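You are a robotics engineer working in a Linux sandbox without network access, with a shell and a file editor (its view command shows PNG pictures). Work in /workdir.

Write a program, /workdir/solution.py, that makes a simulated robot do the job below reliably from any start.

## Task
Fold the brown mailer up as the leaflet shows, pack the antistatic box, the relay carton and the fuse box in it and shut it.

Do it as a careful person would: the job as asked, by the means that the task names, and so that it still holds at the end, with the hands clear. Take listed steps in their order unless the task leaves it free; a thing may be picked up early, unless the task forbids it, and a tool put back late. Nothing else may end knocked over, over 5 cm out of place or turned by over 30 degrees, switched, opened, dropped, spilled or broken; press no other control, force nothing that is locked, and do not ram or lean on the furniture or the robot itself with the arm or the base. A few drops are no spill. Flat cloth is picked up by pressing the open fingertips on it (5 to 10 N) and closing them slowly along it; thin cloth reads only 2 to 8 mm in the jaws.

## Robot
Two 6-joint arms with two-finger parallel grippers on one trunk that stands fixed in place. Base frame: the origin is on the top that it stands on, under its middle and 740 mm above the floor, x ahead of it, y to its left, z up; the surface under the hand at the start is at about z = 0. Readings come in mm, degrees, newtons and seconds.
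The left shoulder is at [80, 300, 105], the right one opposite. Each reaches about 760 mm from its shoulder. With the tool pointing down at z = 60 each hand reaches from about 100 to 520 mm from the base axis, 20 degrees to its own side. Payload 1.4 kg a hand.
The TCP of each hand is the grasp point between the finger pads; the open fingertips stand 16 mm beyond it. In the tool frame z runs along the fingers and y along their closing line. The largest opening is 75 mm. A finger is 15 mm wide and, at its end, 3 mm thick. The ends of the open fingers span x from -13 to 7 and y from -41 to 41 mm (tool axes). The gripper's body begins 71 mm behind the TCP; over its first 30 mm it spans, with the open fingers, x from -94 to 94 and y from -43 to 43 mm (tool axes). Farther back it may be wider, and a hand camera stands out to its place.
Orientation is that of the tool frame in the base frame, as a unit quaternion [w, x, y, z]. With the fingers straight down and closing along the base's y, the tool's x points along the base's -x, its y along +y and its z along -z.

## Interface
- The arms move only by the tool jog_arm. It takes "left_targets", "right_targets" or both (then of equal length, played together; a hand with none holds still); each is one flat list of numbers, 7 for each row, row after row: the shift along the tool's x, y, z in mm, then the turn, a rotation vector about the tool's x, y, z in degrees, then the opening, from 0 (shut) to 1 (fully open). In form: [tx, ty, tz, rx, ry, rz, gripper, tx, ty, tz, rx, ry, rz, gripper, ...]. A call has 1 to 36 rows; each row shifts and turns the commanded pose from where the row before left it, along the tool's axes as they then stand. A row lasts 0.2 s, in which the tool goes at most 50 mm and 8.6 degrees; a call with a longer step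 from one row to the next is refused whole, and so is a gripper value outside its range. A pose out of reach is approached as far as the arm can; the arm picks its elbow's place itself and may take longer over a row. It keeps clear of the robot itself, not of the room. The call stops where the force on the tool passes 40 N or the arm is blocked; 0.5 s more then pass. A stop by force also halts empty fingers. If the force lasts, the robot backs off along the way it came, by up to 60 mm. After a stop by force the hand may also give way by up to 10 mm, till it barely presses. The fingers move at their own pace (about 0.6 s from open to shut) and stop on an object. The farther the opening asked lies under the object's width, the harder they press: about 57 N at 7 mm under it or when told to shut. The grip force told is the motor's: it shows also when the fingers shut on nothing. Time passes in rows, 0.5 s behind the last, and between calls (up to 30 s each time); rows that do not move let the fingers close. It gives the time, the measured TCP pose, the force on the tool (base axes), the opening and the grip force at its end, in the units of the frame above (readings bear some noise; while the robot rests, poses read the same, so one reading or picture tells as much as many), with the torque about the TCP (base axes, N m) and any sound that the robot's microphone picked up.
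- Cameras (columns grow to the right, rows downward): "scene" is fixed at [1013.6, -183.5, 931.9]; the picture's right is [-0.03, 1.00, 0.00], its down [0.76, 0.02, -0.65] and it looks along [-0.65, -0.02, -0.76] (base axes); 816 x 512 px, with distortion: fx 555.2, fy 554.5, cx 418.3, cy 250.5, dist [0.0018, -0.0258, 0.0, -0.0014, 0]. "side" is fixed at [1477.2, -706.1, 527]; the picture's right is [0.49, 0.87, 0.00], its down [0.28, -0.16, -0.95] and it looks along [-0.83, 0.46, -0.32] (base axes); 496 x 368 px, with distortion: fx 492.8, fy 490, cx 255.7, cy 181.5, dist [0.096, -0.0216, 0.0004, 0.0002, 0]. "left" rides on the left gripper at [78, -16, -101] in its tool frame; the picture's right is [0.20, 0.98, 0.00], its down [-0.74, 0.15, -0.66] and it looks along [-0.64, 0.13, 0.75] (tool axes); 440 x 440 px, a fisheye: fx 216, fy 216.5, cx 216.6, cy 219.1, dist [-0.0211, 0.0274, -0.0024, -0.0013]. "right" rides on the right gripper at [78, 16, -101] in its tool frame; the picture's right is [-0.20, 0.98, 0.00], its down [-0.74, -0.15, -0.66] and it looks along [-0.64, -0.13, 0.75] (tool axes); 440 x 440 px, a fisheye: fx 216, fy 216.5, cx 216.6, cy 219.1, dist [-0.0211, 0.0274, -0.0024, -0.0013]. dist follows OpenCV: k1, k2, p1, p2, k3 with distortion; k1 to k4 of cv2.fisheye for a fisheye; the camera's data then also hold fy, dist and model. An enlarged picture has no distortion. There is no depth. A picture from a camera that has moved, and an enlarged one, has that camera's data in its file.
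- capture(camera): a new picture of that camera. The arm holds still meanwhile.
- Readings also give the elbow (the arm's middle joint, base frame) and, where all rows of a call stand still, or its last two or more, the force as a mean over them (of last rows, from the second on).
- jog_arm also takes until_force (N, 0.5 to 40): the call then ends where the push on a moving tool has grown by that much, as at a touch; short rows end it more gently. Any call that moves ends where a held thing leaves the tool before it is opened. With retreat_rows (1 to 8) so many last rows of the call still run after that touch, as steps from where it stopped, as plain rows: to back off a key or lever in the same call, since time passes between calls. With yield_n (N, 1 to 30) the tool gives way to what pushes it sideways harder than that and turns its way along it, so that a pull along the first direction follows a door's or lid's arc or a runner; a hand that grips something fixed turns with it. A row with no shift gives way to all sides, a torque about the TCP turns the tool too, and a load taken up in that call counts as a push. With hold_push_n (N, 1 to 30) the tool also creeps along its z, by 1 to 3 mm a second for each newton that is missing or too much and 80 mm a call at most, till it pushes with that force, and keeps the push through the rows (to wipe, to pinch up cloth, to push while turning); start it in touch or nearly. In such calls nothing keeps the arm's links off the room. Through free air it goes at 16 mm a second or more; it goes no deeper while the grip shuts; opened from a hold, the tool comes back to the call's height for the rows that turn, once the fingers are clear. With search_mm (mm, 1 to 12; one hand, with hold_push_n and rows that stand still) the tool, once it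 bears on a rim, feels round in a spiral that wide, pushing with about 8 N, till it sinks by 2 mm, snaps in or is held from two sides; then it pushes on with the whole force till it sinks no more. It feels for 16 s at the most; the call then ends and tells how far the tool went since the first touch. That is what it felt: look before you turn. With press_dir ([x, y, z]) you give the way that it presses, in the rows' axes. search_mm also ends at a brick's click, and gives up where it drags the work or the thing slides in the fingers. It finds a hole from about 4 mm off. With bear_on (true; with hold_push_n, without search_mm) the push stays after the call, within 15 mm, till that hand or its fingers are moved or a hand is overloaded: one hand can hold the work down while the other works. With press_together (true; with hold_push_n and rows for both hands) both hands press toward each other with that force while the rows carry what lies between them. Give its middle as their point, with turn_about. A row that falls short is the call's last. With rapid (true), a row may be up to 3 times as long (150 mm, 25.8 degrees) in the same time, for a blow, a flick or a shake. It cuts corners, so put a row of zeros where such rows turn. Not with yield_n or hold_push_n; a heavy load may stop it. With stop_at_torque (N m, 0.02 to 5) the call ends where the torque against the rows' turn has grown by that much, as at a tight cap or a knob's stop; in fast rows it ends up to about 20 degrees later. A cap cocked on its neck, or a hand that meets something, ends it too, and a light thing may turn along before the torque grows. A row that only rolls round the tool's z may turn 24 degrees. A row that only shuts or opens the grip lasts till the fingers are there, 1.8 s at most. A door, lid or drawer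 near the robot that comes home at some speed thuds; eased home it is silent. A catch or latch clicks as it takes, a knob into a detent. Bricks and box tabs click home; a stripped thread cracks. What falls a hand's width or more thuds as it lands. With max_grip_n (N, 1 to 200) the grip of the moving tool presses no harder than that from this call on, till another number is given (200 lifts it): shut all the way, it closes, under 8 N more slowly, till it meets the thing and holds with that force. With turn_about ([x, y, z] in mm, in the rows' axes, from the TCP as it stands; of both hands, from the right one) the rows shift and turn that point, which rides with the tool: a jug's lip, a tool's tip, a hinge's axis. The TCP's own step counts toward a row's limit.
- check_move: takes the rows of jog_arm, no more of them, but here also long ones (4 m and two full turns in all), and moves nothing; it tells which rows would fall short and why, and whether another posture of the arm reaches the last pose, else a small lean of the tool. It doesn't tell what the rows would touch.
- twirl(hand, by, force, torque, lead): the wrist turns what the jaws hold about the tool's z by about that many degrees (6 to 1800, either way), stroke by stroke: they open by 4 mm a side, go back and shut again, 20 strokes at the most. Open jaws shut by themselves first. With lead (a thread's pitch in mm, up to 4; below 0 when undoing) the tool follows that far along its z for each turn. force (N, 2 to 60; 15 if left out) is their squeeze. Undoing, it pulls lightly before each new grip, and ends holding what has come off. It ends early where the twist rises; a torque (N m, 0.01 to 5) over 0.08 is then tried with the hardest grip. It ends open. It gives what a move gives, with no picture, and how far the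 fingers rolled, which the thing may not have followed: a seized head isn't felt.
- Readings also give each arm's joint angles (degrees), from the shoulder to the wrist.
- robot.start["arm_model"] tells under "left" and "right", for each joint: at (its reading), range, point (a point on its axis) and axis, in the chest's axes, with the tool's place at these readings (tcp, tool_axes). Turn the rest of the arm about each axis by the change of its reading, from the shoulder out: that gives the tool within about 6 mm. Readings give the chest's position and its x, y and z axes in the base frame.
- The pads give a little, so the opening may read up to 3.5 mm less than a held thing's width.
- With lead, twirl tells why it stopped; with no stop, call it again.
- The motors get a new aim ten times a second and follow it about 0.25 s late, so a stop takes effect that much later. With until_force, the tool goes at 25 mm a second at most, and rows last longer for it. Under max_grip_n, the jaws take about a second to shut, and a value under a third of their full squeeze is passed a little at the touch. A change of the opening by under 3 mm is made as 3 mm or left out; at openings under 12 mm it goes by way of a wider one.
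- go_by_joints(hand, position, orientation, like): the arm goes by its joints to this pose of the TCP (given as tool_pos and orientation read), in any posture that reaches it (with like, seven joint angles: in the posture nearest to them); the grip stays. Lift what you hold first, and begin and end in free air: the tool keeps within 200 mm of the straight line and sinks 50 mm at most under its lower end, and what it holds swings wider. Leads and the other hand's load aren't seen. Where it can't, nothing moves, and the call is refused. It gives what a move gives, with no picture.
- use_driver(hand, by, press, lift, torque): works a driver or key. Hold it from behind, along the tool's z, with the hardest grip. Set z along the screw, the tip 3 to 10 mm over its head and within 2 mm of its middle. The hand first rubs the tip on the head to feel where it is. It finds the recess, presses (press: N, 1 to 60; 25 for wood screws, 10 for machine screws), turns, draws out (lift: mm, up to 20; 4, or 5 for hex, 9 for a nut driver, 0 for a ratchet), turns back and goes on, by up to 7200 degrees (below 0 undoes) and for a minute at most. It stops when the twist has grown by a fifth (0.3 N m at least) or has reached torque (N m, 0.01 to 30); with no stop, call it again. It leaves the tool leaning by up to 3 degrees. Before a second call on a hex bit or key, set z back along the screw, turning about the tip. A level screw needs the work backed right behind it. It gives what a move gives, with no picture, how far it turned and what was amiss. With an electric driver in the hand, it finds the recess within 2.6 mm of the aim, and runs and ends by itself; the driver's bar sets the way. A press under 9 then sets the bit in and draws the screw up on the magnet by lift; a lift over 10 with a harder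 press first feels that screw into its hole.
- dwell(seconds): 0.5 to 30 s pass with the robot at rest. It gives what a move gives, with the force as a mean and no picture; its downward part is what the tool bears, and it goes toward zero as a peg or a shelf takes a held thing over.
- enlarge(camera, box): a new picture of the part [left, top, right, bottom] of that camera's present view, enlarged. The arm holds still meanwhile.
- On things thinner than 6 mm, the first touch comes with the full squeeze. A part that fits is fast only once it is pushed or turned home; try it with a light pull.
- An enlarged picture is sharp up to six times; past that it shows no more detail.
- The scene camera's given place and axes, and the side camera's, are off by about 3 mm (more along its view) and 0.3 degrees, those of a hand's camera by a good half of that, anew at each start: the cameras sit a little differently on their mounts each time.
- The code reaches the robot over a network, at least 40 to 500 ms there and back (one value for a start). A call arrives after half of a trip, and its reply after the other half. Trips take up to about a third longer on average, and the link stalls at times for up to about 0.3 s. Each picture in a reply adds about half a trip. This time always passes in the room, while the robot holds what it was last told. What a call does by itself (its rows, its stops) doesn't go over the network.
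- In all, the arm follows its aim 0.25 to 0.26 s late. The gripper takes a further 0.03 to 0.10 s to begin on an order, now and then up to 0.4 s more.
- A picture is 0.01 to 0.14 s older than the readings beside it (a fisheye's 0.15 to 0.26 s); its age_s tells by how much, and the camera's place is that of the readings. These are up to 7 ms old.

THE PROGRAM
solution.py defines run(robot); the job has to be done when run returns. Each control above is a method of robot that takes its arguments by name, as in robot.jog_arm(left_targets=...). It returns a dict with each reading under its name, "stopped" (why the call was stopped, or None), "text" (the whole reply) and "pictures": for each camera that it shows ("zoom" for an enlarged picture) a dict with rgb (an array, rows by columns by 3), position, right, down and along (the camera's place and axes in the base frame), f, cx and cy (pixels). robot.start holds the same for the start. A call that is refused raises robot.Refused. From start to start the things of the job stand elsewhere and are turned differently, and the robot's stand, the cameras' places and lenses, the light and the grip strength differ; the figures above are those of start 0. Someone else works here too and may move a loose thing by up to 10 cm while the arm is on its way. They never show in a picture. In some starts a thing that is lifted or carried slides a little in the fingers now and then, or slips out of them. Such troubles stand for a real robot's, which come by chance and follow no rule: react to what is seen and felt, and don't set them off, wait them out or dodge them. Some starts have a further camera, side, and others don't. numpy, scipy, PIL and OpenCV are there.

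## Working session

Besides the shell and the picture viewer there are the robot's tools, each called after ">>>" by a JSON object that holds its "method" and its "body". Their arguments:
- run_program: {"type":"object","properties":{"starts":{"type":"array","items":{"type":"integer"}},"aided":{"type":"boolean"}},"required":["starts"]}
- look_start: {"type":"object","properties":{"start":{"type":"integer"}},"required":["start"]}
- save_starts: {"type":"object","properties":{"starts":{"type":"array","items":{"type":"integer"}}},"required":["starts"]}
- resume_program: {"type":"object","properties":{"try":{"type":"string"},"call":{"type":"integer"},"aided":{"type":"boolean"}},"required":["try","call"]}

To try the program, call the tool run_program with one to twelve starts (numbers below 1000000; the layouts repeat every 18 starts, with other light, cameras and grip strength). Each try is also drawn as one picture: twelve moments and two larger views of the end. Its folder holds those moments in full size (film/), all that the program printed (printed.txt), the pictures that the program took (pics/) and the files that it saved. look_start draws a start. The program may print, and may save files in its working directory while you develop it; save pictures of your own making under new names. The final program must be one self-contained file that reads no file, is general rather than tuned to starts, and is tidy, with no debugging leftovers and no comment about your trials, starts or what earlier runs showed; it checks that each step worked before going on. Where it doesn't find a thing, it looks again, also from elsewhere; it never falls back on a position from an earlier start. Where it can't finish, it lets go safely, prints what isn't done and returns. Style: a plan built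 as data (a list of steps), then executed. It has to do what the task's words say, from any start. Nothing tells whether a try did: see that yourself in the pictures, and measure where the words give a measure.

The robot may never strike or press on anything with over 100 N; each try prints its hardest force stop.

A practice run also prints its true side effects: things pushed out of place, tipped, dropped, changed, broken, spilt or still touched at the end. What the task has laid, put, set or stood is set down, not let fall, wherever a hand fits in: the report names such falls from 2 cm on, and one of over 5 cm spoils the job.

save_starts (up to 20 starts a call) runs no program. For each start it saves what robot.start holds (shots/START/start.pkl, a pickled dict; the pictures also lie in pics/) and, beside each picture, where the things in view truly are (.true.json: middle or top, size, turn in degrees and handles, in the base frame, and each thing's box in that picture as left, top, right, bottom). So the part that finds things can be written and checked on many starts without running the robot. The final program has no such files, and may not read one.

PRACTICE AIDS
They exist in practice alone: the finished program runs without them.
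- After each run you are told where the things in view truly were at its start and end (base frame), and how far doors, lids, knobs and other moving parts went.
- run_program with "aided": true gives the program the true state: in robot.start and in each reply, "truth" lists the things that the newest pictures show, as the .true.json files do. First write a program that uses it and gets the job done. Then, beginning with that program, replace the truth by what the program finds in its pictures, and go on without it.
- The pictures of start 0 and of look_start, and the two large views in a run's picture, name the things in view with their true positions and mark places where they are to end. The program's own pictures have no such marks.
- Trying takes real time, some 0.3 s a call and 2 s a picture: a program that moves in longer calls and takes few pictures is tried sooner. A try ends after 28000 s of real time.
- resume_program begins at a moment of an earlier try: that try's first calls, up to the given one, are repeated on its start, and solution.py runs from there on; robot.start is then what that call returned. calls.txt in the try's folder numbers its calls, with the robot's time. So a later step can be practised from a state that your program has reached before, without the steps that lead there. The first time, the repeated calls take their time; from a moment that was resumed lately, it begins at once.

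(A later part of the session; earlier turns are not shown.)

```bash
cd /workdir; cat src/hand.py src/fold.py
```

```text
from track import *


# ---------------------------------------------------------------- a hand at the mailer

EDGE = np.array([7.0, 0.0, 16.0])            # the corner of the fingertips on the camera's side


def finger(side, opening, x=1.5):
    """The tip of one finger, in tool axes."""
    return np.array([x, side * (opening / 2 + 1.5), 16.0])


def between(x, keys):
    """Interpolate a table {x: values}."""
    return [np.interp(x, list(keys), column) for column in zip(*keys.values())]


class Hand:
    """A hand whose poses are given in the mailer's frame as for the left hand; the right hand mirrors them."""

    def __init__(self, job, name):
        self.job, self.rig, self.name, self.arm = job, job.rig, name, job.rig.arm[name]
        self.sign = 1 if name == "left" else -1
        self.side = "+" if name == "left" else "-"

    def world(self):
        return self.job.M @ np.diag([self.sign, 1, 1, 1.0])

    def way(self, T, grip=None, force=None, tip=TIP, straight=True):
        flip = np.array([1, self.sign, 1, 1.0])
        return Way(self.world() @ T * flip, grip, None if force is None else self.world()[:3, :3] @ force, tip * flip[:3], straight)

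    def to(self, p, R, grip=None, force=None, tip=TIP, straight=True):
        return self.way(at(p, R, tip), grip, force, tip, straight)

    def local(self, T):
        return np.linalg.inv(self.world()) @ T * [1, self.sign, 1, 1.0]

    def tip(self, tip=TIP):
        return apply(self.local(self.arm.true()), tip)

    def lag(self):
        """How far the fingertips stand from their goal."""
        return self.tip() - apply(self.local(self.arm.fk(self.arm.goal)), TIP)

    def go(self, *ways, **options):
        self.rig.move(**{self.name: ways}, **options)

    def reach(self, *ways, within=1.5, **options):
        """Go through free air and come to stand exactly."""
        self.go(*ways, still=1, **options)
        self.rig.settle(self.name, within=within)

    def follow(self, way, gain):
        """Go to `way` against whatever holds the hand back."""
        self.go(way, speed=50, still=1)
        self.arm.pull(gain, 9)

    def grip(self, opening, squeeze=None, rows=4):
        self.go(Way(grip=opening), still=rows, squeeze=squeeze)
        return self.arm.opening

    def hold(self, p, R, force, opening, tip=TIP):
        """Press the mailer down at p with the fingertips."""
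        p = np.array(p, float)
        self.reach(self.to([*p[:2], 115], R, opening, None, tip, False), self.to(p + 10 * UP, R, tip=tip), within=2)
        self.go(self.to(p, R, tip=tip), self.to(p, R, None, -force * UP, tip), speed=70, still=1)

    def lift(self, height=115):
        """Ease off and rise straight up."""
        T = self.arm.true()
        self.arm.trim = np.zeros(6)
        self.go(Way(T), speed=100)
        self.go(Way(pose(max(height - self.arm.tip()[2], 0) * UP) @ T), speed=140)

    def home(self, farther=0):
        """The pose from which the hand's camera looks at the mailer."""
        return self.to([205 + farther, -25, 170 + farther / 2], lean(0, 45, 90), 75, straight=False)
from hand import *


# ---------------------------------------------------------------- folding
# A crease keeps a little over half of the angle that it was bent to, so every panel is bent well past its place.

LEANING = -15        # the lid's angle while its flaps are creased: leaning back, the wings swing clear of the side walls


def pry(hand, edge, out, width, camera, angle):
    """Raise a flat flap: one fingertip pins it at its crease, the other takes its edge, and the hand tips over."""
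    edge, out, camera = (np.array([*v, 0.0]) for v in (edge, out, camera))
    R = axes(-UP, camera)
    side = -np.sign(R[:, 1] @ out)

    def pinning(p, turn, opening, **options):
        return hand.way(at(p, rot(np.cross(out, UP) * turn) @ R, finger(side, opening)), **options)

    pin, wide = edge - (width - 1.5) * out + 3 * UP, min(75, width + 9)
    hand.reach(pinning(pin + 100 * UP, -2, wide, grip=wide, straight=False), pinning(pin + 9 * UP, -2, wide))
    hand.go(pinning(pin, -3, wide), pinning(pin, -3, wide, force=-23 * UP, tip=finger(side, 34)), speed=50, still=2)
    hand.job.note("pry down", hand)
    opening = hand.grip(width - 16, 10, 5)
    hand.job.note("pry shut", hand)
    tip = finger(side, opening)
    pin = hand.tip(tip) * (1, 1, 0) + 3 * UP
    for turn in (10, angle):
        hand.go(pinning(pin, turn, opening, force=-14 * UP, tip=tip), speed=60, turn=30)
        hand.job.note(f"pry {turn}", hand)
    hand.grip(75, 200, 3)
    hand.go(pinning(pin + 7 * UP, angle, opening), pinning(pin + 47 * UP - 7 * out, angle, opening),
            pinning(pin + 107 * UP - 7 * out, 0, opening), speed=120)


def raise_back(hand, holder, angles):
    """Pinch the raised wing, roll lid and back wall over the base, and bend the lid back on the return."""
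    def pinch(wing, back=0, lid=0, x=140, gap=0):
        return frame("wing+", {"back": back, "lid": lid, "wing+": wing}) @ pose((x, 200, 1.5 + gap), axes((-1, 0, 0), (0, -1, 0)))

    first, wing = angles["back"], angles["wing" + hand.side]
    holder.hold((170, -10, 3), lean(0, 35, 90), 20, 0)
    if first < 20:
        R = pinch(52)[:3, :3]
        edge = apply(frame("wing+", {"wing+": wing}), (155.4, 200, 1.5)) + 10 * R[:, 1] * np.sign(R[2, 1])
        scoop = lambda depth: pose(edge + (depth - 16) * R[:, 2], R)
        hand.reach(hand.way(pose(70 * UP) @ scoop(-20), 38, straight=False), hand.way(scoop(-12)))
        hand.go(hand.way(scoop(17)), speed=50)
        hand.go(hand.way(pinch(40, x=154, gap=10)), hand.way(pinch(55, x=154, gap=15)), hand.way(pinch(55, gap=8)), hand.way(pinch(55)), speed=40)
    else:
        hand.reach(hand.way(pinch(wing, first, angles["lid"], 215), 55, straight=False), hand.way(pinch(wing, first, angles["lid"])))
    if hand.grip(0, 200, 5) < 1:
        raise Failed("the wing is not in the fingers")
    hand.job.note("pinch", hand)
    rolled = lambda back, **options: hand.way(pinch(np.interp(back, (15, 90, 150, 170), (55, 5, -15, -25)), back), **options)
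    for backs in ((15, 30, 45), (60, 75, 90), (105, 120, 135), (150, 160, 170)):
        if backs[-1] > first:
            hand.go(*[rolled(back) for back in backs if back > first], speed=80, turn=30)
            hand.job.note(f"roll {backs[-1]}", hand)
    for force in (18, 22, 25, 28, 28):
        hand.go(rolled(170, force=-force * UP), speed=60, still=8)
        hand.job.note("press", hand)
        if hand.tip()[2] < 32:
            break
    hand.go(rolled(165), Way(pose(110 * UP) @ rolled(170).T), speed=80)
    for back, lid, angle in ((120, 10, -5), (100, 0, 0), (90, -20, 15), (90, -40, 25), (90, -60, 40), (85, -30, 20)):
        hand.go(hand.way(pinch(angle, back, lid)), speed=80, turn=30)
        hand.job.note(f"back {back} {lid}", hand)
    hand.grip(38, rows=3)
    hand.go(Way(hand.arm.true() @ pose((0, 0, -70))))
    holder.lift()


def raise_front(hand, holder):
    """Slip the fingertips under the front wall's edge and push it over along its arc."""
    def on_wall(angle, radius, inward=0.0, onward=0.0, up=0, **options):
        share = np.clip((angle - 30) / 60, 0, 1)
        out, on = np.array([0, -cos(angle), sin(angle)]), np.array([0, sin(angle), cos(angle)])
        R = lean(-30 + 30 * share, 45 - 10 * share, -5 + 5 * share)
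        return hand.to(np.array([28, -66.6, 1.5 + up]) + radius * out, R, force=onward * on - inward * out, **options)

    def where():
        _, y, z = hand.tip() - (0, -66.6, 1.5)
        return np.degrees(np.arctan2(z, -y)), np.hypot(y, z)

    holder.hold((45, 27, 3), lean(0, 32, 0), 20, 30)
    hand.reach(on_wall(0, 86, up=90, grip=0, straight=False), on_wall(0, 86, up=1))
    hand.go(on_wall(1, 68), on_wall(1, 66, 4, 1), speed=40, still=1)
    angle, extra = 0, 1.5
    for _ in range(20):
        before, (angle, radius) = angle, where()
        aim, extra = 12 + 1.1 * angle, np.clip(extra + 0.2 * (8 - angle + before), 0, 7)
        if aim > 145:
            hand.go(on_wall(152, 55, 3, 20), speed=50, still=12)
            hand.job.note("press", hand)
            break
        radius = max(55, min(radius, 68) - 3 * (aim > 45))
        hand.go(on_wall(aim, radius, 4 * np.clip((70 - aim) / 30, 0, 1), 1.5 + 0.03 * aim + extra), speed=50)
        hand.job.note(f"front {aim:.0f}", hand)
    hand.go(*[on_wall(a, 55) for a in (140, 110, 80) if a < angle + 15], on_wall(70, 115), speed=80)
    holder.lift()


def fold_ear(hand, wall, wall_angle, first, last):
    """Sweep an ear from angle `first` round into the box, and on to angle `last`."""
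    ear, end = wall + " ear+", 1 if wall == "back" else -1
    keys = ({-20: (-3, 62, 44, 28), 45: (-5, 58, 60, 31), 135: (-8, 56, 65, 32)} if wall == "back" else
            {-60: (0, 15, 110, 36), 0: (0, 25, 120, 36), 135: (15, 35, 135, 34)})
    grips = {-38: (60, 20), -20: (54, 17), 0: (48, 14), 20: (46, 8), 35: (46, 5)} if wall == "back" else {0: (46, 5)}

    def behind(angle, out=0, off=0, push=0.0, up=0, **options):
        (toward, tilt, camera, height), (radius, gap) = between(angle, keys), between(angle, grips)
        F = frame(ear, {wall: wall_angle, ear: angle})
        p = apply(F, (105 + radius + out, end * (66.6 + height), -gap - off)) + up * UP
        return hand.to(p, lean(toward, tilt, camera), force=push * F[:3, 2], **options)

    if wall == "back" and first < 40:
        hand.go(behind(max(first, -15), 48, -15, up=60, grip=0, straight=False), behind(first, 34, -9), behind(first, 6, 11), speed=120)
    else:
        hand.go(behind(first, 0, 12, up=80 - 35 * (wall == "back"), grip=0, straight=False), behind(first, 0, 12), speed=120)
    hand.go(behind(first), speed=60)
    for angles in ((-30, -20, -10, 0), (20, 35, 50), (70, 90, 110), (130, 150, last)):
        ways = [behind(a, push=1.5) for a in angles if a > first]
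        if ways:
            hand.go(*ways, speed=60)
            hand.job.note(f"{wall} ear {angles[-1]}", hand)
    hand.go(behind(145), behind(120), behind(90), behind(65, 0, 3), behind(55, 29, 7, up=15), speed=100)
    hand.lift()


def at_side(hand, x, z, tilt, opening=0, force=(0, 0), **options):
    """A way that puts the outer fingertip at (x, z) of the side wall's middle."""
    return hand.to((x, -6, z), lean(0, tilt, 90), opening, np.array([force[0], 0, force[1]]), finger(-1, opening), **options)


def round_side(hand, angle, radius, tilt, opening=0):
    return at_side(hand, 108 + radius * cos(angle), 1.5 + radius * sin(angle), tilt, opening, (-sin(angle), cos(angle)))


def raise_side(hand, overhangs):
    """Slip the fingertips under the end of a side panel, which is pried up or overhangs the table, and stand it up."""
    low = -14 if overhangs else 4
    hand.reach(at_side(hand, 266, 70, 44, straight=False), at_side(hand, 260 + 6 * overhangs, low + 3, 44), within=1.2)
    hand.go(at_side(hand, 250, low, 44), at_side(hand, 241, low, 45, force=(-1, -1)), at_side(hand, 231, 16, 55, force=(-1, 0)),
            at_side(hand, 217, 22, 58, force=(-1, 0)), speed=40)
    hand.job.note("in", hand)
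    for angle, tilt in ((18, 58), (28, 66), (40, 72), (55, 70), (75, 64), (95, 58)):
        x, _, z = hand.tip()
        hand.go(round_side(hand, angle, max(106, np.hypot(x - 108, z) - 5), tilt), speed=70)
        hand.job.note(f"raise {angle}", hand)
    hand.go(at_side(hand, 135, 105, 62), at_side(hand, 195, 90, 70), speed=120)


def roll_side(hand):
    """Take the side panel between the fingers and roll its inner wall over, pressing close to the wall's top so that this bends first.

    Once the inner wall is half over, the push is straight down: a wall forced past upright swings the ears into the way."""
    hand.go(at_side(hand, 190, 62, 72, 32), speed=120, still=2)
    hand.go(*[round_side(hand, angle, 86, tilt, 32) for angle, tilt in ((52, 72), (70, 68), (86, 65), (100, 62))], speed=60, still=1)
    hand.job.note("again", hand)
    where = lambda: hand.tip(finger(-1, 32))[0]
    x = np.clip(where() - 3, 88, 100)
    hand.go(at_side(hand, x + 3, 86, 62, 32, (-3, -2)), at_side(hand, x - 3, 81, 47, 32, (-4, -5)), speed=50)
    hand.job.note("over 81", hand)
    for ease in (0, 1, 2):
        for step, z, tilt, inward, down in ((-4, 76, 40, 2.5, 7), (-1, 69, 34, 1, 8), (0, 58, 27, 0.7, 9), (-6, 45, 14, 1, 7)):
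            x = np.clip(where() + step, 72, 96)
            hand.go(at_side(hand, x, z, tilt, 32, (ease - inward, -down)), speed=50)
            hand.job.note(f"over {z}", hand)
        if hand.lag()[2] < 12:
            break
        hand.go(at_side(hand, x + 9, 80, 40, 32), speed=50, still=2)
    else:
        raise Failed("the inner wall doesn't go down")
    x = np.clip(where() + 8, 80, 90)
    hand.go(*[at_side(hand, x + step, z, tilt, 32, (-3, -5)) for step, z, tilt in ((0, 32, 5), (0, 24, 0), (2, 18, -6))], speed=40)
    hand.job.note("in", hand)


def lock_side(hand):
    """Pinch the double wall and draw it down over the slots, then press on its top until the tabs click."""
    if hand.grip(0, 200, 4) < 5:
        raise Failed("the double wall is not in the fingers")
    hand.go(at_side(hand, 104, 26, 0), speed=40)
    for attempt in range(3):
        hand.job.note("shut", hand)
        if hand.arm.opening < 9.6:
            break
        hand.grip(0 if attempt % 2 else max(0.8, hand.arm.opening - 9), 200, 3)
    width = hand.arm.opening
    for less in (1.5, 2.0, 2.6):
        hand.grip(max(width - less, 0))
        if hand.arm.squeeze < 24:
            break
    opening, squeeze = hand.arm.grip, min(hand.arm.squeeze, 22)
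    hand.go(at_side(hand, 104 - opening / 2, hand.tip()[2] - 2, 0, opening, (0, -squeeze)),
            at_side(hand, 104 - opening / 2, 12, 0, opening, (0, -1.25 * squeeze)), speed=25, still=2)
    hand.job.note("down", hand)
    middle = hand.tip()[0]
    hand.go(hand.to((middle, -6, 14), lean(0, 0, 90), 24), still=3)
    hand.go(hand.to((middle - 3, -6, 100), lean(0, 0, 90)))
    hand.grip(0, rows=2)
    top = lambda z, force: hand.to((middle - 0.5, -6, z), lean(0, 0, 90), force=-force * UP)
    hand.reach(top(80, 0))
    for force in (22, 30):
        if hand.rig.heard.count("click") < 2:
            hand.go(top(71, 0 if force < 30 else 22), top(71, force), speed=40, still=3)
            hand.job.note("top", hand)
    hand.lift()


def crease_tuck(hand, lid):
    """Pinch the tuck flap at its end and bend it forward; its spring is what will hold the lid shut."""
    def pinch(angle, lid=LEANING, x=68, **options):
        return hand.way(frame("tuck", {"back": 89, "lid": lid, "tuck": angle}) @ at((x, 298, 1.5), axes((-1, 0, 0), (0, -1, 0))), **options)

    first = hand.job.angles["tuck"]
    hand.reach(pinch(first, lid, 160, grip=55, straight=False), pinch(first, lid), within=2)
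    hand.grip(0, 200, 5)
    hand.job.note("pinch", hand)
    for angle in (30, 60, 90, 115):
        if angle > first:
            hand.go(pinch(max(angle - 15, first)), pinch(angle), speed=100)
            hand.job.note(f"tuck {angle}", hand)
    hand.go(pinch(100), pinch(85, LEANING if lid < -8 else -35), pinch(70), pinch(60), speed=100)
    hand.grip(30, rows=3)
    hand.go(Way(hand.arm.true() @ pose((0, 0, -70))))


def start_wing(hand, lid):
    """Pinch a wing from above and start its crease; merely pushed, a flat wing would take the lid along."""
    def pinch(angle, lid=LEANING, up=0, **options):
        T = frame("wing+", {"back": 89, "lid": lid, "wing+": angle}) @ at((136, 220, 1.5), axes((-cos(72), -sin(72), 0), (-1, 0, 0)))
        return hand.way(T @ pose((0, 0, -up)), **options)

    first = hand.job.angles["wing" + hand.side]
    hand.reach(pinch(first, lid, 50, grip=40, straight=False), pinch(first, lid), within=2)
    hand.grip(0, 200, 5)
    hand.job.note("pinch", hand)
    hand.go(pinch(first, LEANING if lid < -8 else -35), pinch(25), pinch(48), pinch(70), speed=80, still=1)
    hand.job.note("start", hand)
    hand.go(pinch(52), pinch(35), speed=80)
    hand.grip(24, rows=3)
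    hand.go(pinch(35, up=50))


def crease_wing(hand, lid):
    """Sweep a wing on with one finger while the other passes behind the lid, then pinch the two together."""
    first = hand.job.angles["wing" + hand.side]
    if first < 25 or lid > -6:
        start_wing(hand, lid)
        first, lid = 33, LEANING
    F, R = frame("lid", {"back": 89, "lid": lid + 2}), axes((-cos(20), -sin(20), 0), (0, -1, 0))
    tip = finger(np.sign(R[2, 1]), 66)

    def behind(angle, gap=3, radius=45, push=0, up=0, **options):
        normal = np.array([-sin(angle), 0, cos(angle)])
        p = np.array([97 + radius * cos(angle), 190 + up, 1.5 + radius * sin(angle)]) - gap * normal
        return hand.way(F @ at(p, R, tip), 66, F[:3, :3] @ normal * push, tip, **options)

    hand.go(behind(15, 20, 115, up=40, straight=False), behind(first - 10, 20, 75), behind(first, 12), still=1)
    for angles in ((35, 45), (60, 75), (90, 105), (120, 135)):
        ways = [behind(a, push=2) for a in angles if a > first]
        if ways:
            hand.go(*ways, speed=60)
            hand.job.note(f"wing {angles[-1]}", hand)
    hand.go(behind(135))
    hand.grip(9, 200, 5)
    hand.job.note("pinch", hand)
    hand.grip(66, rows=3)
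    hand.go(behind(110), behind(90, 10), behind(70, 20, 60), behind(30, 20, 85), speed=100)


def shut_lid(hand, holder, first, spring):
    """Span the corner of lid and tuck flap with the fingers, squeeze it sharp, swing it into the box and press the lid home."""
    def corner(lid, tuck, out=0, wider=0, down=0.0, onward=0.0):
        F = frame("lid", {"back": 89, "lid": lid})
        a, b = apply(F, (5, 233.5, 0)), apply(frame("tuck", {"back": 89, "lid": lid, "tuck": tuck}), (5, 300.5, 0))
        inward, side = unit(np.cross((1, 0, 0), b - a)), np.array([1.0, 0, 0])
        inward *= np.sign(inward @ ((a + b) / 2 - apply(F, (5, 263.5, 1.5))))
        R = axes(inward * cos(60) - side * sin(60), inward * sin(60) + side * cos(60))
        return hand.to((a + b) / 2 - out * inward, R, min(75, np.linalg.norm(b - a) + wider), onward * F[:3, 2] - down * UP, EDGE)

    above = corner(first, spring, 15, 20)
    hand.reach(Way(pose(hand.world()[:3, :3] @ (125, 0, 65)) @ above.T, 75, straight=False), Way(pose(45 * UP) @ above.T), above, within=2)
    for lid in (first, *[a for a in (-5, 8, 20) if a > first]):
        hand.go(corner(lid, spring, -2, 10, onward=1.2 * (lid > first)), speed=50)
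    hand.job.note("lid", hand)
    for tuck, down, wider in ((spring, 0, 0), (72, 2, 0), (87, 3, 0), (102, 3.5, -2), (117, 4, -4), (120, 4, -7)):
        hand.follow(corner(17, tuck, 0, wider, down, 0.6), 0.7)
        hand.job.note(f"fold {tuck}", hand)
    for lid in (26, 35, 43, 52, 61, 70):
        hand.follow(corner(lid, 120, 0, -9, min(3, (70 - lid) / 10), 0.6), 0.4)
        hand.job.note(f"lid {lid}", hand)
        if lid == 61:
            T = holder.arm.true()
            holder.go(Way(T), Way(pose(holder.world()[:3, :3] @ (60, 0, 35)) @ T), speed=120)
    start, level = hand.local(hand.arm.fk(hand.arm.goal)), pose(R=lean(0, 55, 0))
    rear = lambda opening: finger(np.sign(start[1, 1]), opening - 3, 7)
    p = apply(start, rear(hand.arm.grip))
    for opening, share in ((38, 0.3), (52, 0.6), (70, 1)):
        hand.follow(hand.to(p, blend(start, level, share)[:3, :3], opening, -0.5 * UP, rear(opening)), 0.3)
        hand.job.note(f"open {opening}", hand)
    for z in (90, 80, 71):
        hand.follow(hand.to([*p[:2], z], level[:3, :3], 70, -2 * UP, rear(70)), 0.6)
        hand.job.note(f"down {z}", hand)
    hand.go(hand.to([*p[:2], 70], level[:3, :3], 70, -10 * UP, rear(70)), still=3)
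    hand.lift(150)
```

```bash
cd /workdir; cat src/job.py src/plan.py
```

```text
from fold import *


# ---------------------------------------------------------------- the job

STAGES = ((388, 65, 82), (290, 32, 90), (365, 35, 90))      # x, y, yaw of the mailer, worked left of the middle
SLOTS = {"antistatic box": (31, 26), "relay carton": (-48, -30), "fuse box": (42, -32)}     # X toward the packing hand
LOCKED = {"outer": 90, "top": 80, "inner": 99}
LANES = ((0, disc(185, 200, 45)), (1, disc(50, -175, 55)), (2, disc(160, 115, 72)), (2, disc(295, 168, 22)),
         (2, disc(258, -12, 28)))            # stage, and where the hands come low in it


def grasp(flip, pitch):
    """The tool's pose in an item's frame: closing across its width, the wrist pitched toward the camera."""
    return at((0, 0, 3.5 + 6 * abs(sin(pitch))), lean(flip, pitch, flip))


class Job:
    def __init__(self, robot):
        self.rig = Rig(robot)
        self.eyes = Eyes(self.rig)
        self.hands = {h: Hand(self, h) for h in HANDS}
        self.items = [Item(name, *spec) for name, spec in ITEMS.items()]
        self.M = self.table = self.packer = self.near = self.far = None
        self.angles, self.locks = dict.fromkeys(PANELS, 0.0), {"+": 0, "-": 0}
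        self.stage, self.measured, self.lanes, self.carried = -1, False, LANES, None

    def note(self, *args):
        pass

    # ---- finding things

    def survey(self):
        """Find blank, table and items, and choose where to work."""
        views = [self.eyes.capture("scene")]
        self.M, share = find_blank(views)
        if share < 0.6:
            self.rig.move(**{h: [Way(at((240, 420 * s, 130), lean(180, 10, 180)), straight=False)] for h, s in zip(HANDS, (1, -1))})
            views += [self.eyes.capture(c) for c in self.eyes.fixed]
            self.M, share = find_blank(views)
            if share < 0.5:
                raise Failed("the flat mailer is nowhere to be seen")
        views = self.calibrate(((300, 150, 140, 0), (380, 160, 120, 50), (270, 190, 170, -45)))
        self.table = find_table([v for v in views if v.camera == "scene"])
        if self.table is None:
            raise Failed("the table is not to be seen")
        self.packer = self.hands["right"]
        for item in self.items:
            if not self.spot(item, views):
                self.search(item)
        away = -1 if np.mean([item.T[1, 3] for item in self.items]) > self.M[1, 3] else 1
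        self.packer = self.hands["right" if away > 0 else "left"]
        support = lambda s: min(depth(self.table, p) for p in apply(self.stages(s)[2], [(100, -20, 0), (-100, -20, 0), (0, -60, 0)]))
        side = away if support(away) > min(5, support(-away)) else -away
        self.places = self.stages(side)
        self.near, self.far = (self.hands[h] for h in HANDS[::side])

    @staticmethod
    def stages(side):
        return [place(x, side * y, 90 + side * (yaw - 90)) for x, y, yaw in STAGES]

    def calibrate(self, stations):
        """Look at the flat blank from several sides, and learn from that where it and the hands truly are."""
        middle, views = apply(self.M, (0, 40, 0)), []
        for x, y, z, roll in stations:
            ways = {}
            for h, s in zip(HANDS, (1, -1)):
                p = np.array([x, s * np.clip(s * middle[1] + y, -50, 400), z])
                tilt = np.degrees(np.arctan2(np.linalg.norm((p - middle)[:2]), z + 60))
                ways[h] = [Way(at(p, lean(bearing(p - middle), min(tilt, 55), 180 + s * roll)), 75, straight=False)]
            self.rig.move(still=1, **ways)
            views += [self.eyes.capture(c) for c in (*HANDS, "scene")]
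        M, share = find_blank(views[-1:])
        if share > 0.6 and np.linalg.norm(apply(M, (0, 40, 0)) - middle) > 35:
            self.M = M
            raise Failed("the mailer has been moved")
        views += [v for v in (self.eyes.enlarge(c, apply(self.M, lifted(1.1 * BLANK))) for c in self.eyes.fixed) if v]
        self.M = self.eyes.calibrate(views, self.M)
        return views

    def measure_flat(self):
        self.calibrate(((330, 150, 120, 0), (400, 170, 110, 55), (300, 230, 90, -50), (260, 140, 160, 60), (400, 260, 100, 10)))
        self.measured = True

    def spot(self, item, views, z=0, near=None):
        """Take the item's pose from the best of those views that agree on it."""
        found = [f for f in (find_item(v, item, front_part(self.table, 150), z, near) for v in views) if f and f[1] < 4.5]
        backers = lambda T: sum(np.linalg.norm(T[:3, 3] - other[:3, 3]) < 25 for other, _ in found)
        if found:
            item.T = min(found, key=lambda f: f[1] - 1.5 * backers(f[0]))[0]
        return bool(found)

    def search(self, item):
        hand = self.packer
        for x, y, toward, tilt in ((300, 300, 180, 10), (380, 380, 160, 35), (220, 420, 180, 5), (380, 200, 150, 35), (230, 190, 110, 25)):
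            s = hand.sign
            hand.go(Way(at((x, s * y, 150), lean(s * toward, tilt, 180)), 75, straight=False), still=1)
            if self.spot(item, [self.eyes.capture(c) for c in (hand.name, *self.eyes.fixed)]):
                return
        raise Failed(f"the {item.name} is nowhere to be seen")

    def look(self, expected=None):
        """Stand both hands off and measure where the mailer lies and how its creases stand."""
        for farther in (0, 50, 0):
            self.rig.move(still=1, **{h: [hand.home(farther)] for h, hand in self.hands.items()})
            upright = self.angles["back"] > 30 or "back" in (expected or {})
            extent = apply(self.M, [(x, y, 0) for x in (-260, 260) for y in (-150, 150)] + [(0, 150, 260 * upright), (0, 330 * (self.angles["back"] < 30), 0)])
            views = [self.eyes.capture(h) for h in HANDS] + [self.eyes.enlarge(c, extent) for c in self.eyes.fixed]
            if self.measure([view for view in views if view], expected or {}):
                return
        raise Failed("the mailer can't be made out")

    def measure(self, views, expected):
        locked = [hand.side for hand in self.hands.values() if self.is_locked(hand)]
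        angles = {**self.angles, **{crease + side: angle for side in locked for crease, angle in LOCKED.items()}}
        fit = track(self.eyes, views, self.M, angles, expected)
        self.note(f"share {fit.share:.2f}")
        if fit.share < 0.5:
            return False
        for item in filter(self.is_in_box, self.items):
            item.T = fit.M @ inv(self.M) @ item.T
        self.M = fit.M
        self.angles.update(fit.angles)
        for h, hand in self.hands.items():
            hand.arm.correct(self.eyes.errors[h][6:] + fit.errors[h])
            self.locks[hand.side] *= is_rolled(self.angles, hand.side)
        return True

    # ---- moving things about

    def room(self, item):
        """For each cell of the table, how far it is from where this item would be in the way."""
        taken = [other.outline() for other in self.items if other is not item]
        stops = [self.M] + self.places[self.stage + 1:]
        for i, (A, B) in enumerate(zip(stops, stops[1:] + stops[-1:])):
            outline = BLANK if self.stage + i < 0 else np.minimum(BLANK, (250, 90))
            taken += [apply(blend(A, B, s), lifted(outline)) for s in np.linspace(0, 1, 12)]
        taken += [apply(self.places[stage], lifted(lane * (s, 1))) for stage, lane in self.lanes if stage >= self.stage for s in (1, -1)]
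        taken += [disc(0, 0, 60), disc(60, 300, 70), disc(60, -300, 70)]
        taken += [np.array([(25, y), (95, y), (95, 2 * y), (25, 2 * y)]) for y in (200, -200)]
        free = cv2.dilate(cover([self.table]), np.ones((7, 7))) & (1 - cover(taken))
        return cv2.distanceTransform(free, cv2.DIST_L2, 5) * CELL

    @staticmethod
    def margin(item, room, x, y, yaw):
        """The least room round the item and the fingers beside it, if it lay at (x, y, yaw)."""
        length, width = item.size[:2] / 2
        points = [(a * length, b * width) for a in (-1, -0.5, 0, 0.5, 1) for b in (-1, 0, 1)] + [(0, width + 10), (0, -width - 10)]
        cells = (np.stack([x, y], -1)[..., None, :] + apply(place(0, 0, yaw), lifted(points))[:, :2] - CORNER) / CELL
        cells = np.clip(np.round(cells).astype(int), 0, np.array(room.shape) - 1)
        return room[cells[..., 0], cells[..., 1]].min(-1)

    def grasps(self, T, pitches):
        """The grasps by which the packing hand can take up an item that lies at T."""
        for pitch in pitches:
            for flip in (0, 180):
                if self.can_reach(T @ grasp(flip, pitch)):
                    yield grasp(flip, pitch)

    def can_reach(self, T):
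        return all(self.packer.arm.solve(pose(z * UP) @ T) is not None for z in (0, 45))

    def is_ready(self, item):
        """Out of the mailer's way, and lying so that it can be packed."""
        return self.margin(item, self.room(item), *item.T[:2, 3], heading(item.T)) > 5 and any(True for _ in self.grasps(item.T, [20]))

    def parking(self, item, held):
        """A free place where an item that is held by grasp `held` can be set down and taken up again."""
        room, shoulder = self.room(item), self.packer.arm.points[0, :2]
        x, y = CELLS[::2, ::2, 0].ravel(), CELLS[::2, ::2, 1].ravel()
        radius = np.hypot(x - shoulder[0], y - shoulder[1])
        within = (radius > 175) & (radius < 470) & (x > 130) & (cover([front_part(self.table, 190)])[::2, ::2].ravel() > 0)
        x, y, radius = x[within], y[within], radius[within]
        ample, options = np.clip(room[::2, ::2].ravel()[within].max() / 5, 12, 25), []
        aside = 0.05 * (np.abs(y) - 0.6 * x) - 0.1 * np.maximum(radius - 340, 0)
        for yaw in range(0, 360, 15):
            camera = wrap(yaw + heading(held) - np.degrees(np.arctan2(y - shoulder[1], x - shoulder[0])) - 180)
            margin = self.margin(item, room, x, y, yaw)
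            score = np.minimum(margin, ample) + aside - 0.02 * np.maximum(np.abs(camera) - 55, 0)
            options += [(score[i], x[i], y[i], yaw) for i in np.flatnonzero((margin > 9) & (np.abs(camera) < 95))]
        tried = []
        for _, *spot in sorted(options, reverse=True):
            if all(np.abs(np.subtract(spot, old)).max() > 20 for old in tried):
                tried.append(spot)
                if self.can_reach(place(*spot) @ held) and any(True for _ in self.grasps(place(*spot), [20])):
                    return place(*spot)
                if len(tried) > 25:
                    break
        return None

    def approach(self, item, choose):
        """Hover over the item as `choose` says, and look again until it lies where it was thought to."""
        hand = self.packer
        for _ in range(4):
            held = choose()
            if held is None:
                return None
            before = item.T
            hand.reach(Way(pose(55 * UP) @ before @ held, 75, straight=False), within=2.5)
            if not self.spot(item, [self.eyes.capture(hand.name)], near=before[:3, 3]):
                hand.lift(150)
                self.search(item)
            turn = wrap(heading(item.T) - heading(before))
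            item.T = item.T @ place(0, 0, 180 * (abs(turn) > 90))
            if np.linalg.norm(item.T[:3, 3] - before[:3, 3]) < 15 and abs(wrap(heading(item.T) - heading(before))) < 12:
                return held
        raise Failed(f"the {item.name} doesn't keep its place")

    def pick(self, item, held, height):
        hand, T = self.packer, item.T @ held
        hand.reach(Way(pose(24 * UP) @ T, min(75, item.size[1] + 22)))
        hand.reach(Way(T), speed=80)
        hand.grip(0, 25, 6)
        self.check_held(item)
        self.carried = item, T
        hand.go(Way(pose(25 * UP) @ T), Way(pose(height * UP) @ T), speed=120)
        self.check_held(item)

    def holds(self, item):
        return abs(self.packer.arm.opening - item.size[1] + 1) < 5 and self.packer.arm.squeeze > 3

    def check_held(self, item):
        if not self.holds(item):
            raise Failed(f"the {item.name} is not in the fingers")

    def put(self, item, T, opening, height):
        """Lower the tool to pose T, let the item go and rise."""
        hand = self.packer
        hand.reach(Way(pose(12 * UP) @ T), speed=100)
        self.check_held(item)
        hand.go(Way(T, force=-1.0 * UP), speed=40, still=2)
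        self.carried = None
        hand.grip(item.size[1] + opening, 200)
        hand.go(Way(T), Way(T @ pose((0, 0, -height))), speed=100)

    def set_aside(self, item):
        """Carry the item to a free place; False if there is none for it yet."""
        def choose():
            for held in self.grasps(item.T, (20, 0, 35, -15)):
                goal[:] = [self.parking(item, held)]
                if goal[0] is not None:
                    return held

        goal = []
        held = self.approach(item, choose)
        if held is None:
            return False
        self.pick(item, held, 55)
        item.T = goal[0]
        self.packer.go(Way(pose(55 * UP) @ item.T @ held, straight=False))
        self.put(item, item.T @ held, 16, 60)
        return True

    def draw_near(self, item):
        """Press on an item that can't be grasped where it lies, and draw it toward the middle of the arm's reach."""
        def choose():
            out = item.T[:2, 3] - hand.arm.points[0, :2]
            tilt = np.interp(np.linalg.norm(out), (150, 300, 450, 620), (-25, 10, 20, 50))
            return inv(item.T) @ at(apply(item.T, item.size[2] * UP), lean(bearing(-out), tilt, bearing(-out)))

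        hand = self.packer
        held = self.approach(item, choose)
        T, start = item.T @ held, item.T[:3, 3]
        others = [other for other in self.items if other is not item]

        def worth(shift):
            path = [start + s * shift for s in np.linspace(0.2, 1, 5)]
            room = min(min(depth(self.table, p), np.linalg.norm(p) - 80, *(-depth(o.outline(), p) for o in others)) for p in path)
            radius = np.linalg.norm((start + shift - hand.arm.points[0])[:2])
            return min(room - item.size[0] / 2, 10) - 0.3 * max(abs(radius - 330) - 100, 0) - 0.02 * np.linalg.norm(shift)

        shift = max((d * np.array([cos(a), sin(a), 0]) for a in range(0, 360, 15) for d in (60, 100, 140, 180)), key=worth)
        hand.reach(Way(pose(12 * UP) @ T, 14))
        hand.go(Way(T), Way(T, force=-6 * UP), speed=50, still=1)
        hand.go(Way(pose(shift) @ T, force=2 * unit(shift) - 6 * UP), speed=70, still=1)
        hand.lift(75)
        item.T = pose(shift) @ item.T

    def clear_one(self, items):
        """Deal with one of the items that isn't ready."""
        waiting = [item for item in items if not self.is_ready(item)]
        for item in waiting:
            if self.set_aside(item):
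                return
        stuck = [item for item in waiting if not any(True for _ in self.grasps(item.T, (20, 0, 35, -15)))]
        if stuck:
            self.draw_near(stuck[0])
        elif self.lanes:
            self.lanes = ()
        else:
            raise Failed("there is no free place on the table")

    def press_points(self, goal):
        """Two points of the mailer, and tool axes, by which the hands can slide it to `goal`."""
        path = [blend(self.M, goal, s) for s in (0, 0.25, 0.5, 0.75, 1)]
        flat = self.angles["back"] < 30
        points = [(x, y, 3) for x in range(-210, 211, 30) for y in range(-105, 300, 30) if depth(BLANK, (x, y)) > 27] if flat else \
                 [(hand.sign * x, y, z) for hand in self.hands.values() for x, y, z in
                  ([(105, -25, 71)] if self.angles["outer" + hand.side] > 60 else [(85, 0, 3), (125, 0, 3), (140, 0, 3)])]
        points = np.array([p for p in points if all(depth(self.table, q) > 12 and np.linalg.norm(q) > 170 for q in (apply(M, p) for M in path))])
        tracks, usable = np.array([apply(M, points) for M in path]), {}
        for h in HANDS:
            radius = np.linalg.norm((tracks - self.rig.arm[h].points[0])[..., :2], axis=-1)
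            usable[h] = np.flatnonzero((radius.min(0) > 235) & (radius.max(0) < 500))
        score = lambda i, j: min((tracks[:, i, 1] - tracks[:, j, 1]).min(), 290) - 0.3 * np.linalg.norm((points[i] + points[j]) / 2 - (0, 20, 3))
        for pair in sorted(((i, j) for i in usable["left"] for j in usable["right"]), key=lambda pair: -score(*pair))[:15]:
            if (tracks[:, pair[0], 1] - tracks[:, pair[1], 1]).min() < 165:
                continue
            choice = {}
            for h, i, s in zip(HANDS, pair, (1, -1)):
                arm = self.rig.arm[h]
                out = (tracks[:, i] - arm.points[0])[:, :2]
                tilt = np.interp(np.linalg.norm(out, axis=1).max(), (300, 500), (8, 25))
                R = lean(bearing(-out[2]), tilt, bearing(-out[2])) if flat else lean(90 * s, 20, 90 * s + 8 * s)
                if all(arm.solve(at(p, R), 50) is not None for p in tracks[::2, i]):
                    choice[h] = (points[i], R)
            if len(choice) == 2:
                return choice
        return None

    def slide(self, stage):
        """Press on the mailer with both hands and slide it to the place of this stage, or as far as they can."""
        for share in (1, 0.7, 0.45, 0.25):
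            goal = blend(self.M, self.places[stage], 1.1 * share)
            choice = self.press_points(goal)
            if choice:
                break
        else:
            raise Failed("the hands can't slide the mailer from where it lies")
        start, move, force = self.M, self.rig.move, 9
        on = lambda h, M, shift=0: at(apply(M, choice[h][0]) + shift, choice[h][1])
        move(still=1, **{h: [Way(on(h, start, 110 * UP), 0, straight=False), Way(on(h, start, 14 * UP))] for h in HANDS})
        move(speed=50, still=1, **{h: [Way(on(h, start)), Way(on(h, start), force=-force * UP)] for h in HANDS})
        lag = lambda h, M: (apply(M, choice[h][0]) - self.rig.arm[h].tip()) * (1, 1, 0)
        off = {h: -lag(h, start) for h in HANDS}
        push = {h: 0.35 * force * unit(lag(h, goal) + off[h] + 1e-6) - force * UP for h in HANDS}
        move(speed=70, still=1, **{h: [Way(on(h, blend(start, goal, s), off[h]), force=push[h]) for s in (0.02, 0.25, 0.5, 0.75, 1)] for h in HANDS})
        extra = dict.fromkeys(HANDS, 0)
        for _ in range(3):
            left = {h: lag(h, goal) + off[h] for h in HANDS}
            self.note(f"slide {choice['left'][0]} {choice['right'][0]} {left['left']} {left['right']} z {[self.rig.arm[h].tip()[2].round() for h in HANDS]}")
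            if max(np.linalg.norm(v) for v in left.values()) < 3:
                break
            extra = {h: extra[h] + left[h] for h in HANDS}
            move(speed=40, still=1, **{h: [Way(on(h, goal, off[h] + extra[h]), force=push[h])] for h in HANDS})
        now = {h: self.rig.arm[h].true() for h in HANDS}
        move(speed=100, **{h: [Way(now[h], force=-force * UP), Way(now[h]), Way(pose(105 * UP) @ now[h])] for h in HANDS})
        self.M, self.stage = blend(start, goal, 0.88), max(self.stage, stage - (share < 1))

    def is_at(self, stage, within=14):
        return np.linalg.norm(apply(inv(self.M) @ self.places[stage], [(-150, 0, 0), (150, 0, 0)]) - [(-150, 0, 0), (150, 0, 0)], axis=1).max() < within

    def pack(self, item):
        """Take the item up and lay it in its place in the box, the wrist leaning away from the nearest wall."""
        hand, (x, y) = self.packer, SLOTS[item.name]
        beside = Way(at((270, 290 * hand.sign, 115), lean(180, 8, 180)), straight=False)
        hand.go(beside)
        held = self.approach(item, lambda: next(self.grasps(item.T, [20]), None))
        if held is None:
            return self.clear_one([item])
        self.pick(item, held, 110)
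        roll = 15 * np.sign(y)
        T = pose((x, y, 3 + item.size[1] / 2 * sin(15)), rot([roll, 0, 0])) @ grasp(0, 20)
        over = lambda p, opening=None: hand.to(p, T[:3, :3], opening)
        hand.go(beside, hand.to((205, -25, 125), lean(0, 25, 0), straight=False))
        self.check_held(item)
        hand.reach(over((x + 8, 0.3 * y, 105)))
        self.check_held(item)
        hand.go(hand.way(T @ pose((0, 0, -30))), speed=80)
        self.put(item, hand.way(T).T, 9, 55)
        item.T = self.M @ pose((hand.sign * x, y, 3))
        hand.go(over((x - 5, 0, 110), 75), still=2)
        seen = self.spot(item, [self.eyes.capture(hand.name)], 3, item.T[:3, 3])
        hand.go(over((x + 35, 0, 120)), hand.to((205, -25, 140), lean(0, 35, 20)))
        if not seen:
            self.search(item)

    def is_in_box(self, item):
        return self.stage == 2 and (np.abs(apply(inv(self.M), item.T[:3, 3])[:2]) < (100, 65)).all()

    def is_packed(self, item):
        corners = apply(inv(self.M), lifted(item.outline()))
        return np.abs(corners[:, 0]).max() < 93 and corners[:, 1].min() > -60 and corners[:, 1].max() < 68

    # ---- the steps that fold

    def hold_floor(self, hand, y=-12):
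        hand.hold((38, y, 3), lean(0, 32, 0), 20, 36)

    def hold_rim(self, hand):
        for x in (95, 87):
            hand.hold((x, -38, 68), lean(0, 62, 0), 20, 36, EDGE)
            self.note("rim", hand)
            if hand.lag()[2] > -12:
                return
            hand.lift()
        raise Failed("the hand slips off the side wall")

    def other(self, hand):
        return self.near if hand is self.far else self.far

    def ear(self, hand, wall):
        loose = not is_rolled(self.angles, self.other(hand).side)
        self.hold_floor(self.other(hand), 24 if loose and wall == "back" else -12)      # there a finger keeps the wall from tipping in
        fold_ear(hand, wall, self.angles[wall], self.angles[wall + " ear" + hand.side], 170 if loose else 163)
        self.other(hand).lift()

    def overhangs(self, hand):
        """Whether the end of the side panel lies beyond the table's edge."""
        return depth(self.table, apply(hand.world(), (238, -6, 0))) < -4

    def is_loose(self, hand):
        """Whether fingers can get under the end of the side panel."""
        ends = [apply(frame("inner" + hand.side, self.angles), (248 * hand.sign, 0, 0))[2], self.angles["outer" + hand.side] - 15]
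        return self.overhangs(hand) or max(ends) > 10

    def side(self, hand):
        self.hold_floor(self.other(hand))
        self.rig.heard = ""
        if is_rolled(self.angles, hand.side):
            hand.reach(at_side(hand, 85, 110, 0, 36, straight=False), at_side(hand, 85, 26, 0, 36))
        else:
            if self.angles["outer" + hand.side] < 25:
                raise_side(hand, self.overhangs(hand))
            else:
                hand.go(at_side(hand, 235, 95, 70, 32, straight=False))
            roll_side(hand)
        lock_side(hand)
        self.other(hand).lift()
        self.locks[hand.side] += max(self.rig.heard.count("click"), 0.7)

    def is_half_up(self, hand):
        return self.angles["outer" + hand.side] > 10 and not self.is_locked(hand)

    def is_locked(self, hand):
        """Both tabs have clicked, or the wall has been pressed home three times."""
        return self.locks[hand.side] >= 2

    def on_lid(self, hand, action):
        self.hold_rim(self.other(hand))
        action(hand, self.angles["lid"] + self.angles["back"] - 89)
        self.other(hand).lift()

    def shut(self):
        self.hold_rim(self.near)
        shut_lid(self.far, self.near, self.angles["lid"] + self.angles["back"] - 89, self.angles["tuck"])

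    def let_go(self):
        """After a mishap: put back what is carried, open the fingers and draw both hands up and away."""
        for hand in self.hands.values():
            arm = hand.arm
            for escape in (-30 * arm.true()[:3, 2], 20 * UP + 30 * unit((arm.tip() - arm.points[0]) * (1, 1, 0))):
                try:
                    arm.restart()
                    if hand is self.packer and self.carried and self.holds(self.carried[0]):
                        item, T = self.carried
                        hand.lift()
                        hand.go(Way(pose(100 * UP) @ T, straight=False))
                        self.put(item, T, 16, 30)
                    hand.grip(min(75, arm.opening + 25), 200, 3)
                    hand.go(Way(pose(escape) @ arm.true()), speed=80)
                    hand.lift()
                    break
                except Failed:
                    continue
from job import *


# ---------------------------------------------------------------- the plan

class Step:
    """`act` is repeated until `done`. `creases` gives (least, usual, most) degrees for the creases that it works on,
    and `needs` the earlier steps that must still hold."""

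    def __init__(self, name, act, *args, creases=None, done=None, unless=None, needs=(), tries=3, look=True):
        self.name, self.act, self.args, self.creases = name, act, args, creases or {}
        self.check, self.unless, self.needs, self.tries, self.look = done, unless, needs, tries, look

    def done(self, job):
        if self.unless and self.unless():
            return True
        return all(low <= job.angles[c] <= high for c, (low, _, high) in self.creases.items()) and (not self.check or self.check())


def make_plan(job):
    near, far = job.near, job.far
    plan = [
        Step("set the things aside", job.clear_one, job.items, done=lambda: all(map(job.is_ready, job.items)), tries=10, look=False),
        Step("slide the blank in front of the robot", job.slide, 0, done=lambda: job.is_at(0), tries=5),
        Step("measure it there", job.measure_flat, done=lambda: job.measured, look=False),
        Step("pry up a lid wing", pry, near, (-155.4, 207), (-1, 0), 58.4, (0, 1), 60, creases={"wing" + far.side: (17, 27, 60)}),
        Step("raise the back wall", raise_back, far, near, job.angles,
             creases={"back": (70, 83, 100), "lid": (-40, -14, 15), "back ear+": (-180, -38, 180), "back ear-": (-180, -38, 180),
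                      "wing" + far.side: (-180, 6, 180)}),
        Step("draw the mailer near", job.slide, 1, done=lambda: job.is_at(1)),
        Step("pry up the front wall", pry, near, (60, -134), (0, -1), 67.4, (1, 0), 35, creases={"front": (7, 10, 120)}),
        Step("raise the front wall", raise_front, near, far,
             creases={"front": (80, 92, 110), "front ear+": (-180, -41, 180), "front ear-": (-180, -41, 180)}),
        Step("push the mailer out", job.slide, 2, done=lambda: job.is_at(2)),
    ]
    walls = []
    for hand in (far, near):
        k = hand.side
        before = [
            Step("fold a back ear in", job.ear, hand, "back", creases={"back ear" + k: (72, 84, 120)}),
            Step("fold a front ear in", job.ear, hand, "front", creases={"front ear" + k: (72, 84, 120)}),
            Step("pry up a side panel", pry, hand, (250, -35), (1, 0), 67, (0, 1), 40, creases={"inner" + k: (7, 13, 120)},
                 unless=partial(job.is_loose, hand)),
        ]
        walls.append(Step("roll a side wall over and lock it", job.side, hand, done=partial(job.is_locked, hand), needs=before, tries=4,
                          creases={crease + k: (-180, angle, 180) for crease, angle in {**LOCKED, "front ear": 90, "back ear": 90}.items()}))
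        plan += before + walls[-1:]
    plan += [Step("pack the " + item.name, job.pack, item, done=partial(job.is_packed, item), needs=walls, tries=5) for item in job.items]
    flaps = [
        Step("crease the tuck flap", job.on_lid, far, crease_tuck, creases={"tuck": (40, 57, 100)}),
        Step("crease a lid wing", job.on_lid, near, crease_wing, creases={"wing" + near.side: (84, 92, 115)}),
        Step("crease a lid wing", job.on_lid, far, crease_wing, creases={"wing" + far.side: (84, 92, 115)}),
    ]
    return plan + flaps + [Step("shut the lid", job.shut, creases={"lid": (84, 91, 100), "tuck": (-180, 89, 180)}, needs=walls + flaps)]


def carry_out(job, step):
    for _ in range(step.tries):
        if step.done(job):
            return
        for earlier in step.needs:
            carry_out(job, earlier)
        for action in (partial(attempt, job, step), partial(inspect, job, step)):
            try:
                action()
            except Failed as trouble:
                print(f"{step.name}: {trouble}")
                job.let_go()
    if not step.done(job):
        raise Failed(step.name)


def attempt(job, step):
    if step.creases and not job.is_at(job.stage, 35) and not any(map(job.is_half_up, job.hands.values())):
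        job.slide(job.stage)
        job.look()
    step.act(*step.args)


def inspect(job, step):
    if step.look:
        job.look({crease: usual for crease, (_, usual, _) in step.creases.items()})


def run(robot):
    job = Job(robot)
    plan = [Step("find the mailer and the things", job.survey, done=lambda: job.near is not None, look=False)]
    try:
        carry_out(job, plan[0])
        plan = make_plan(job)
        while plan:
            carry_out(job, plan[0])
            del plan[0]
    except Failed:
        job.let_go()
        print("Not done: " + "; ".join(step.name for step in plan))
```

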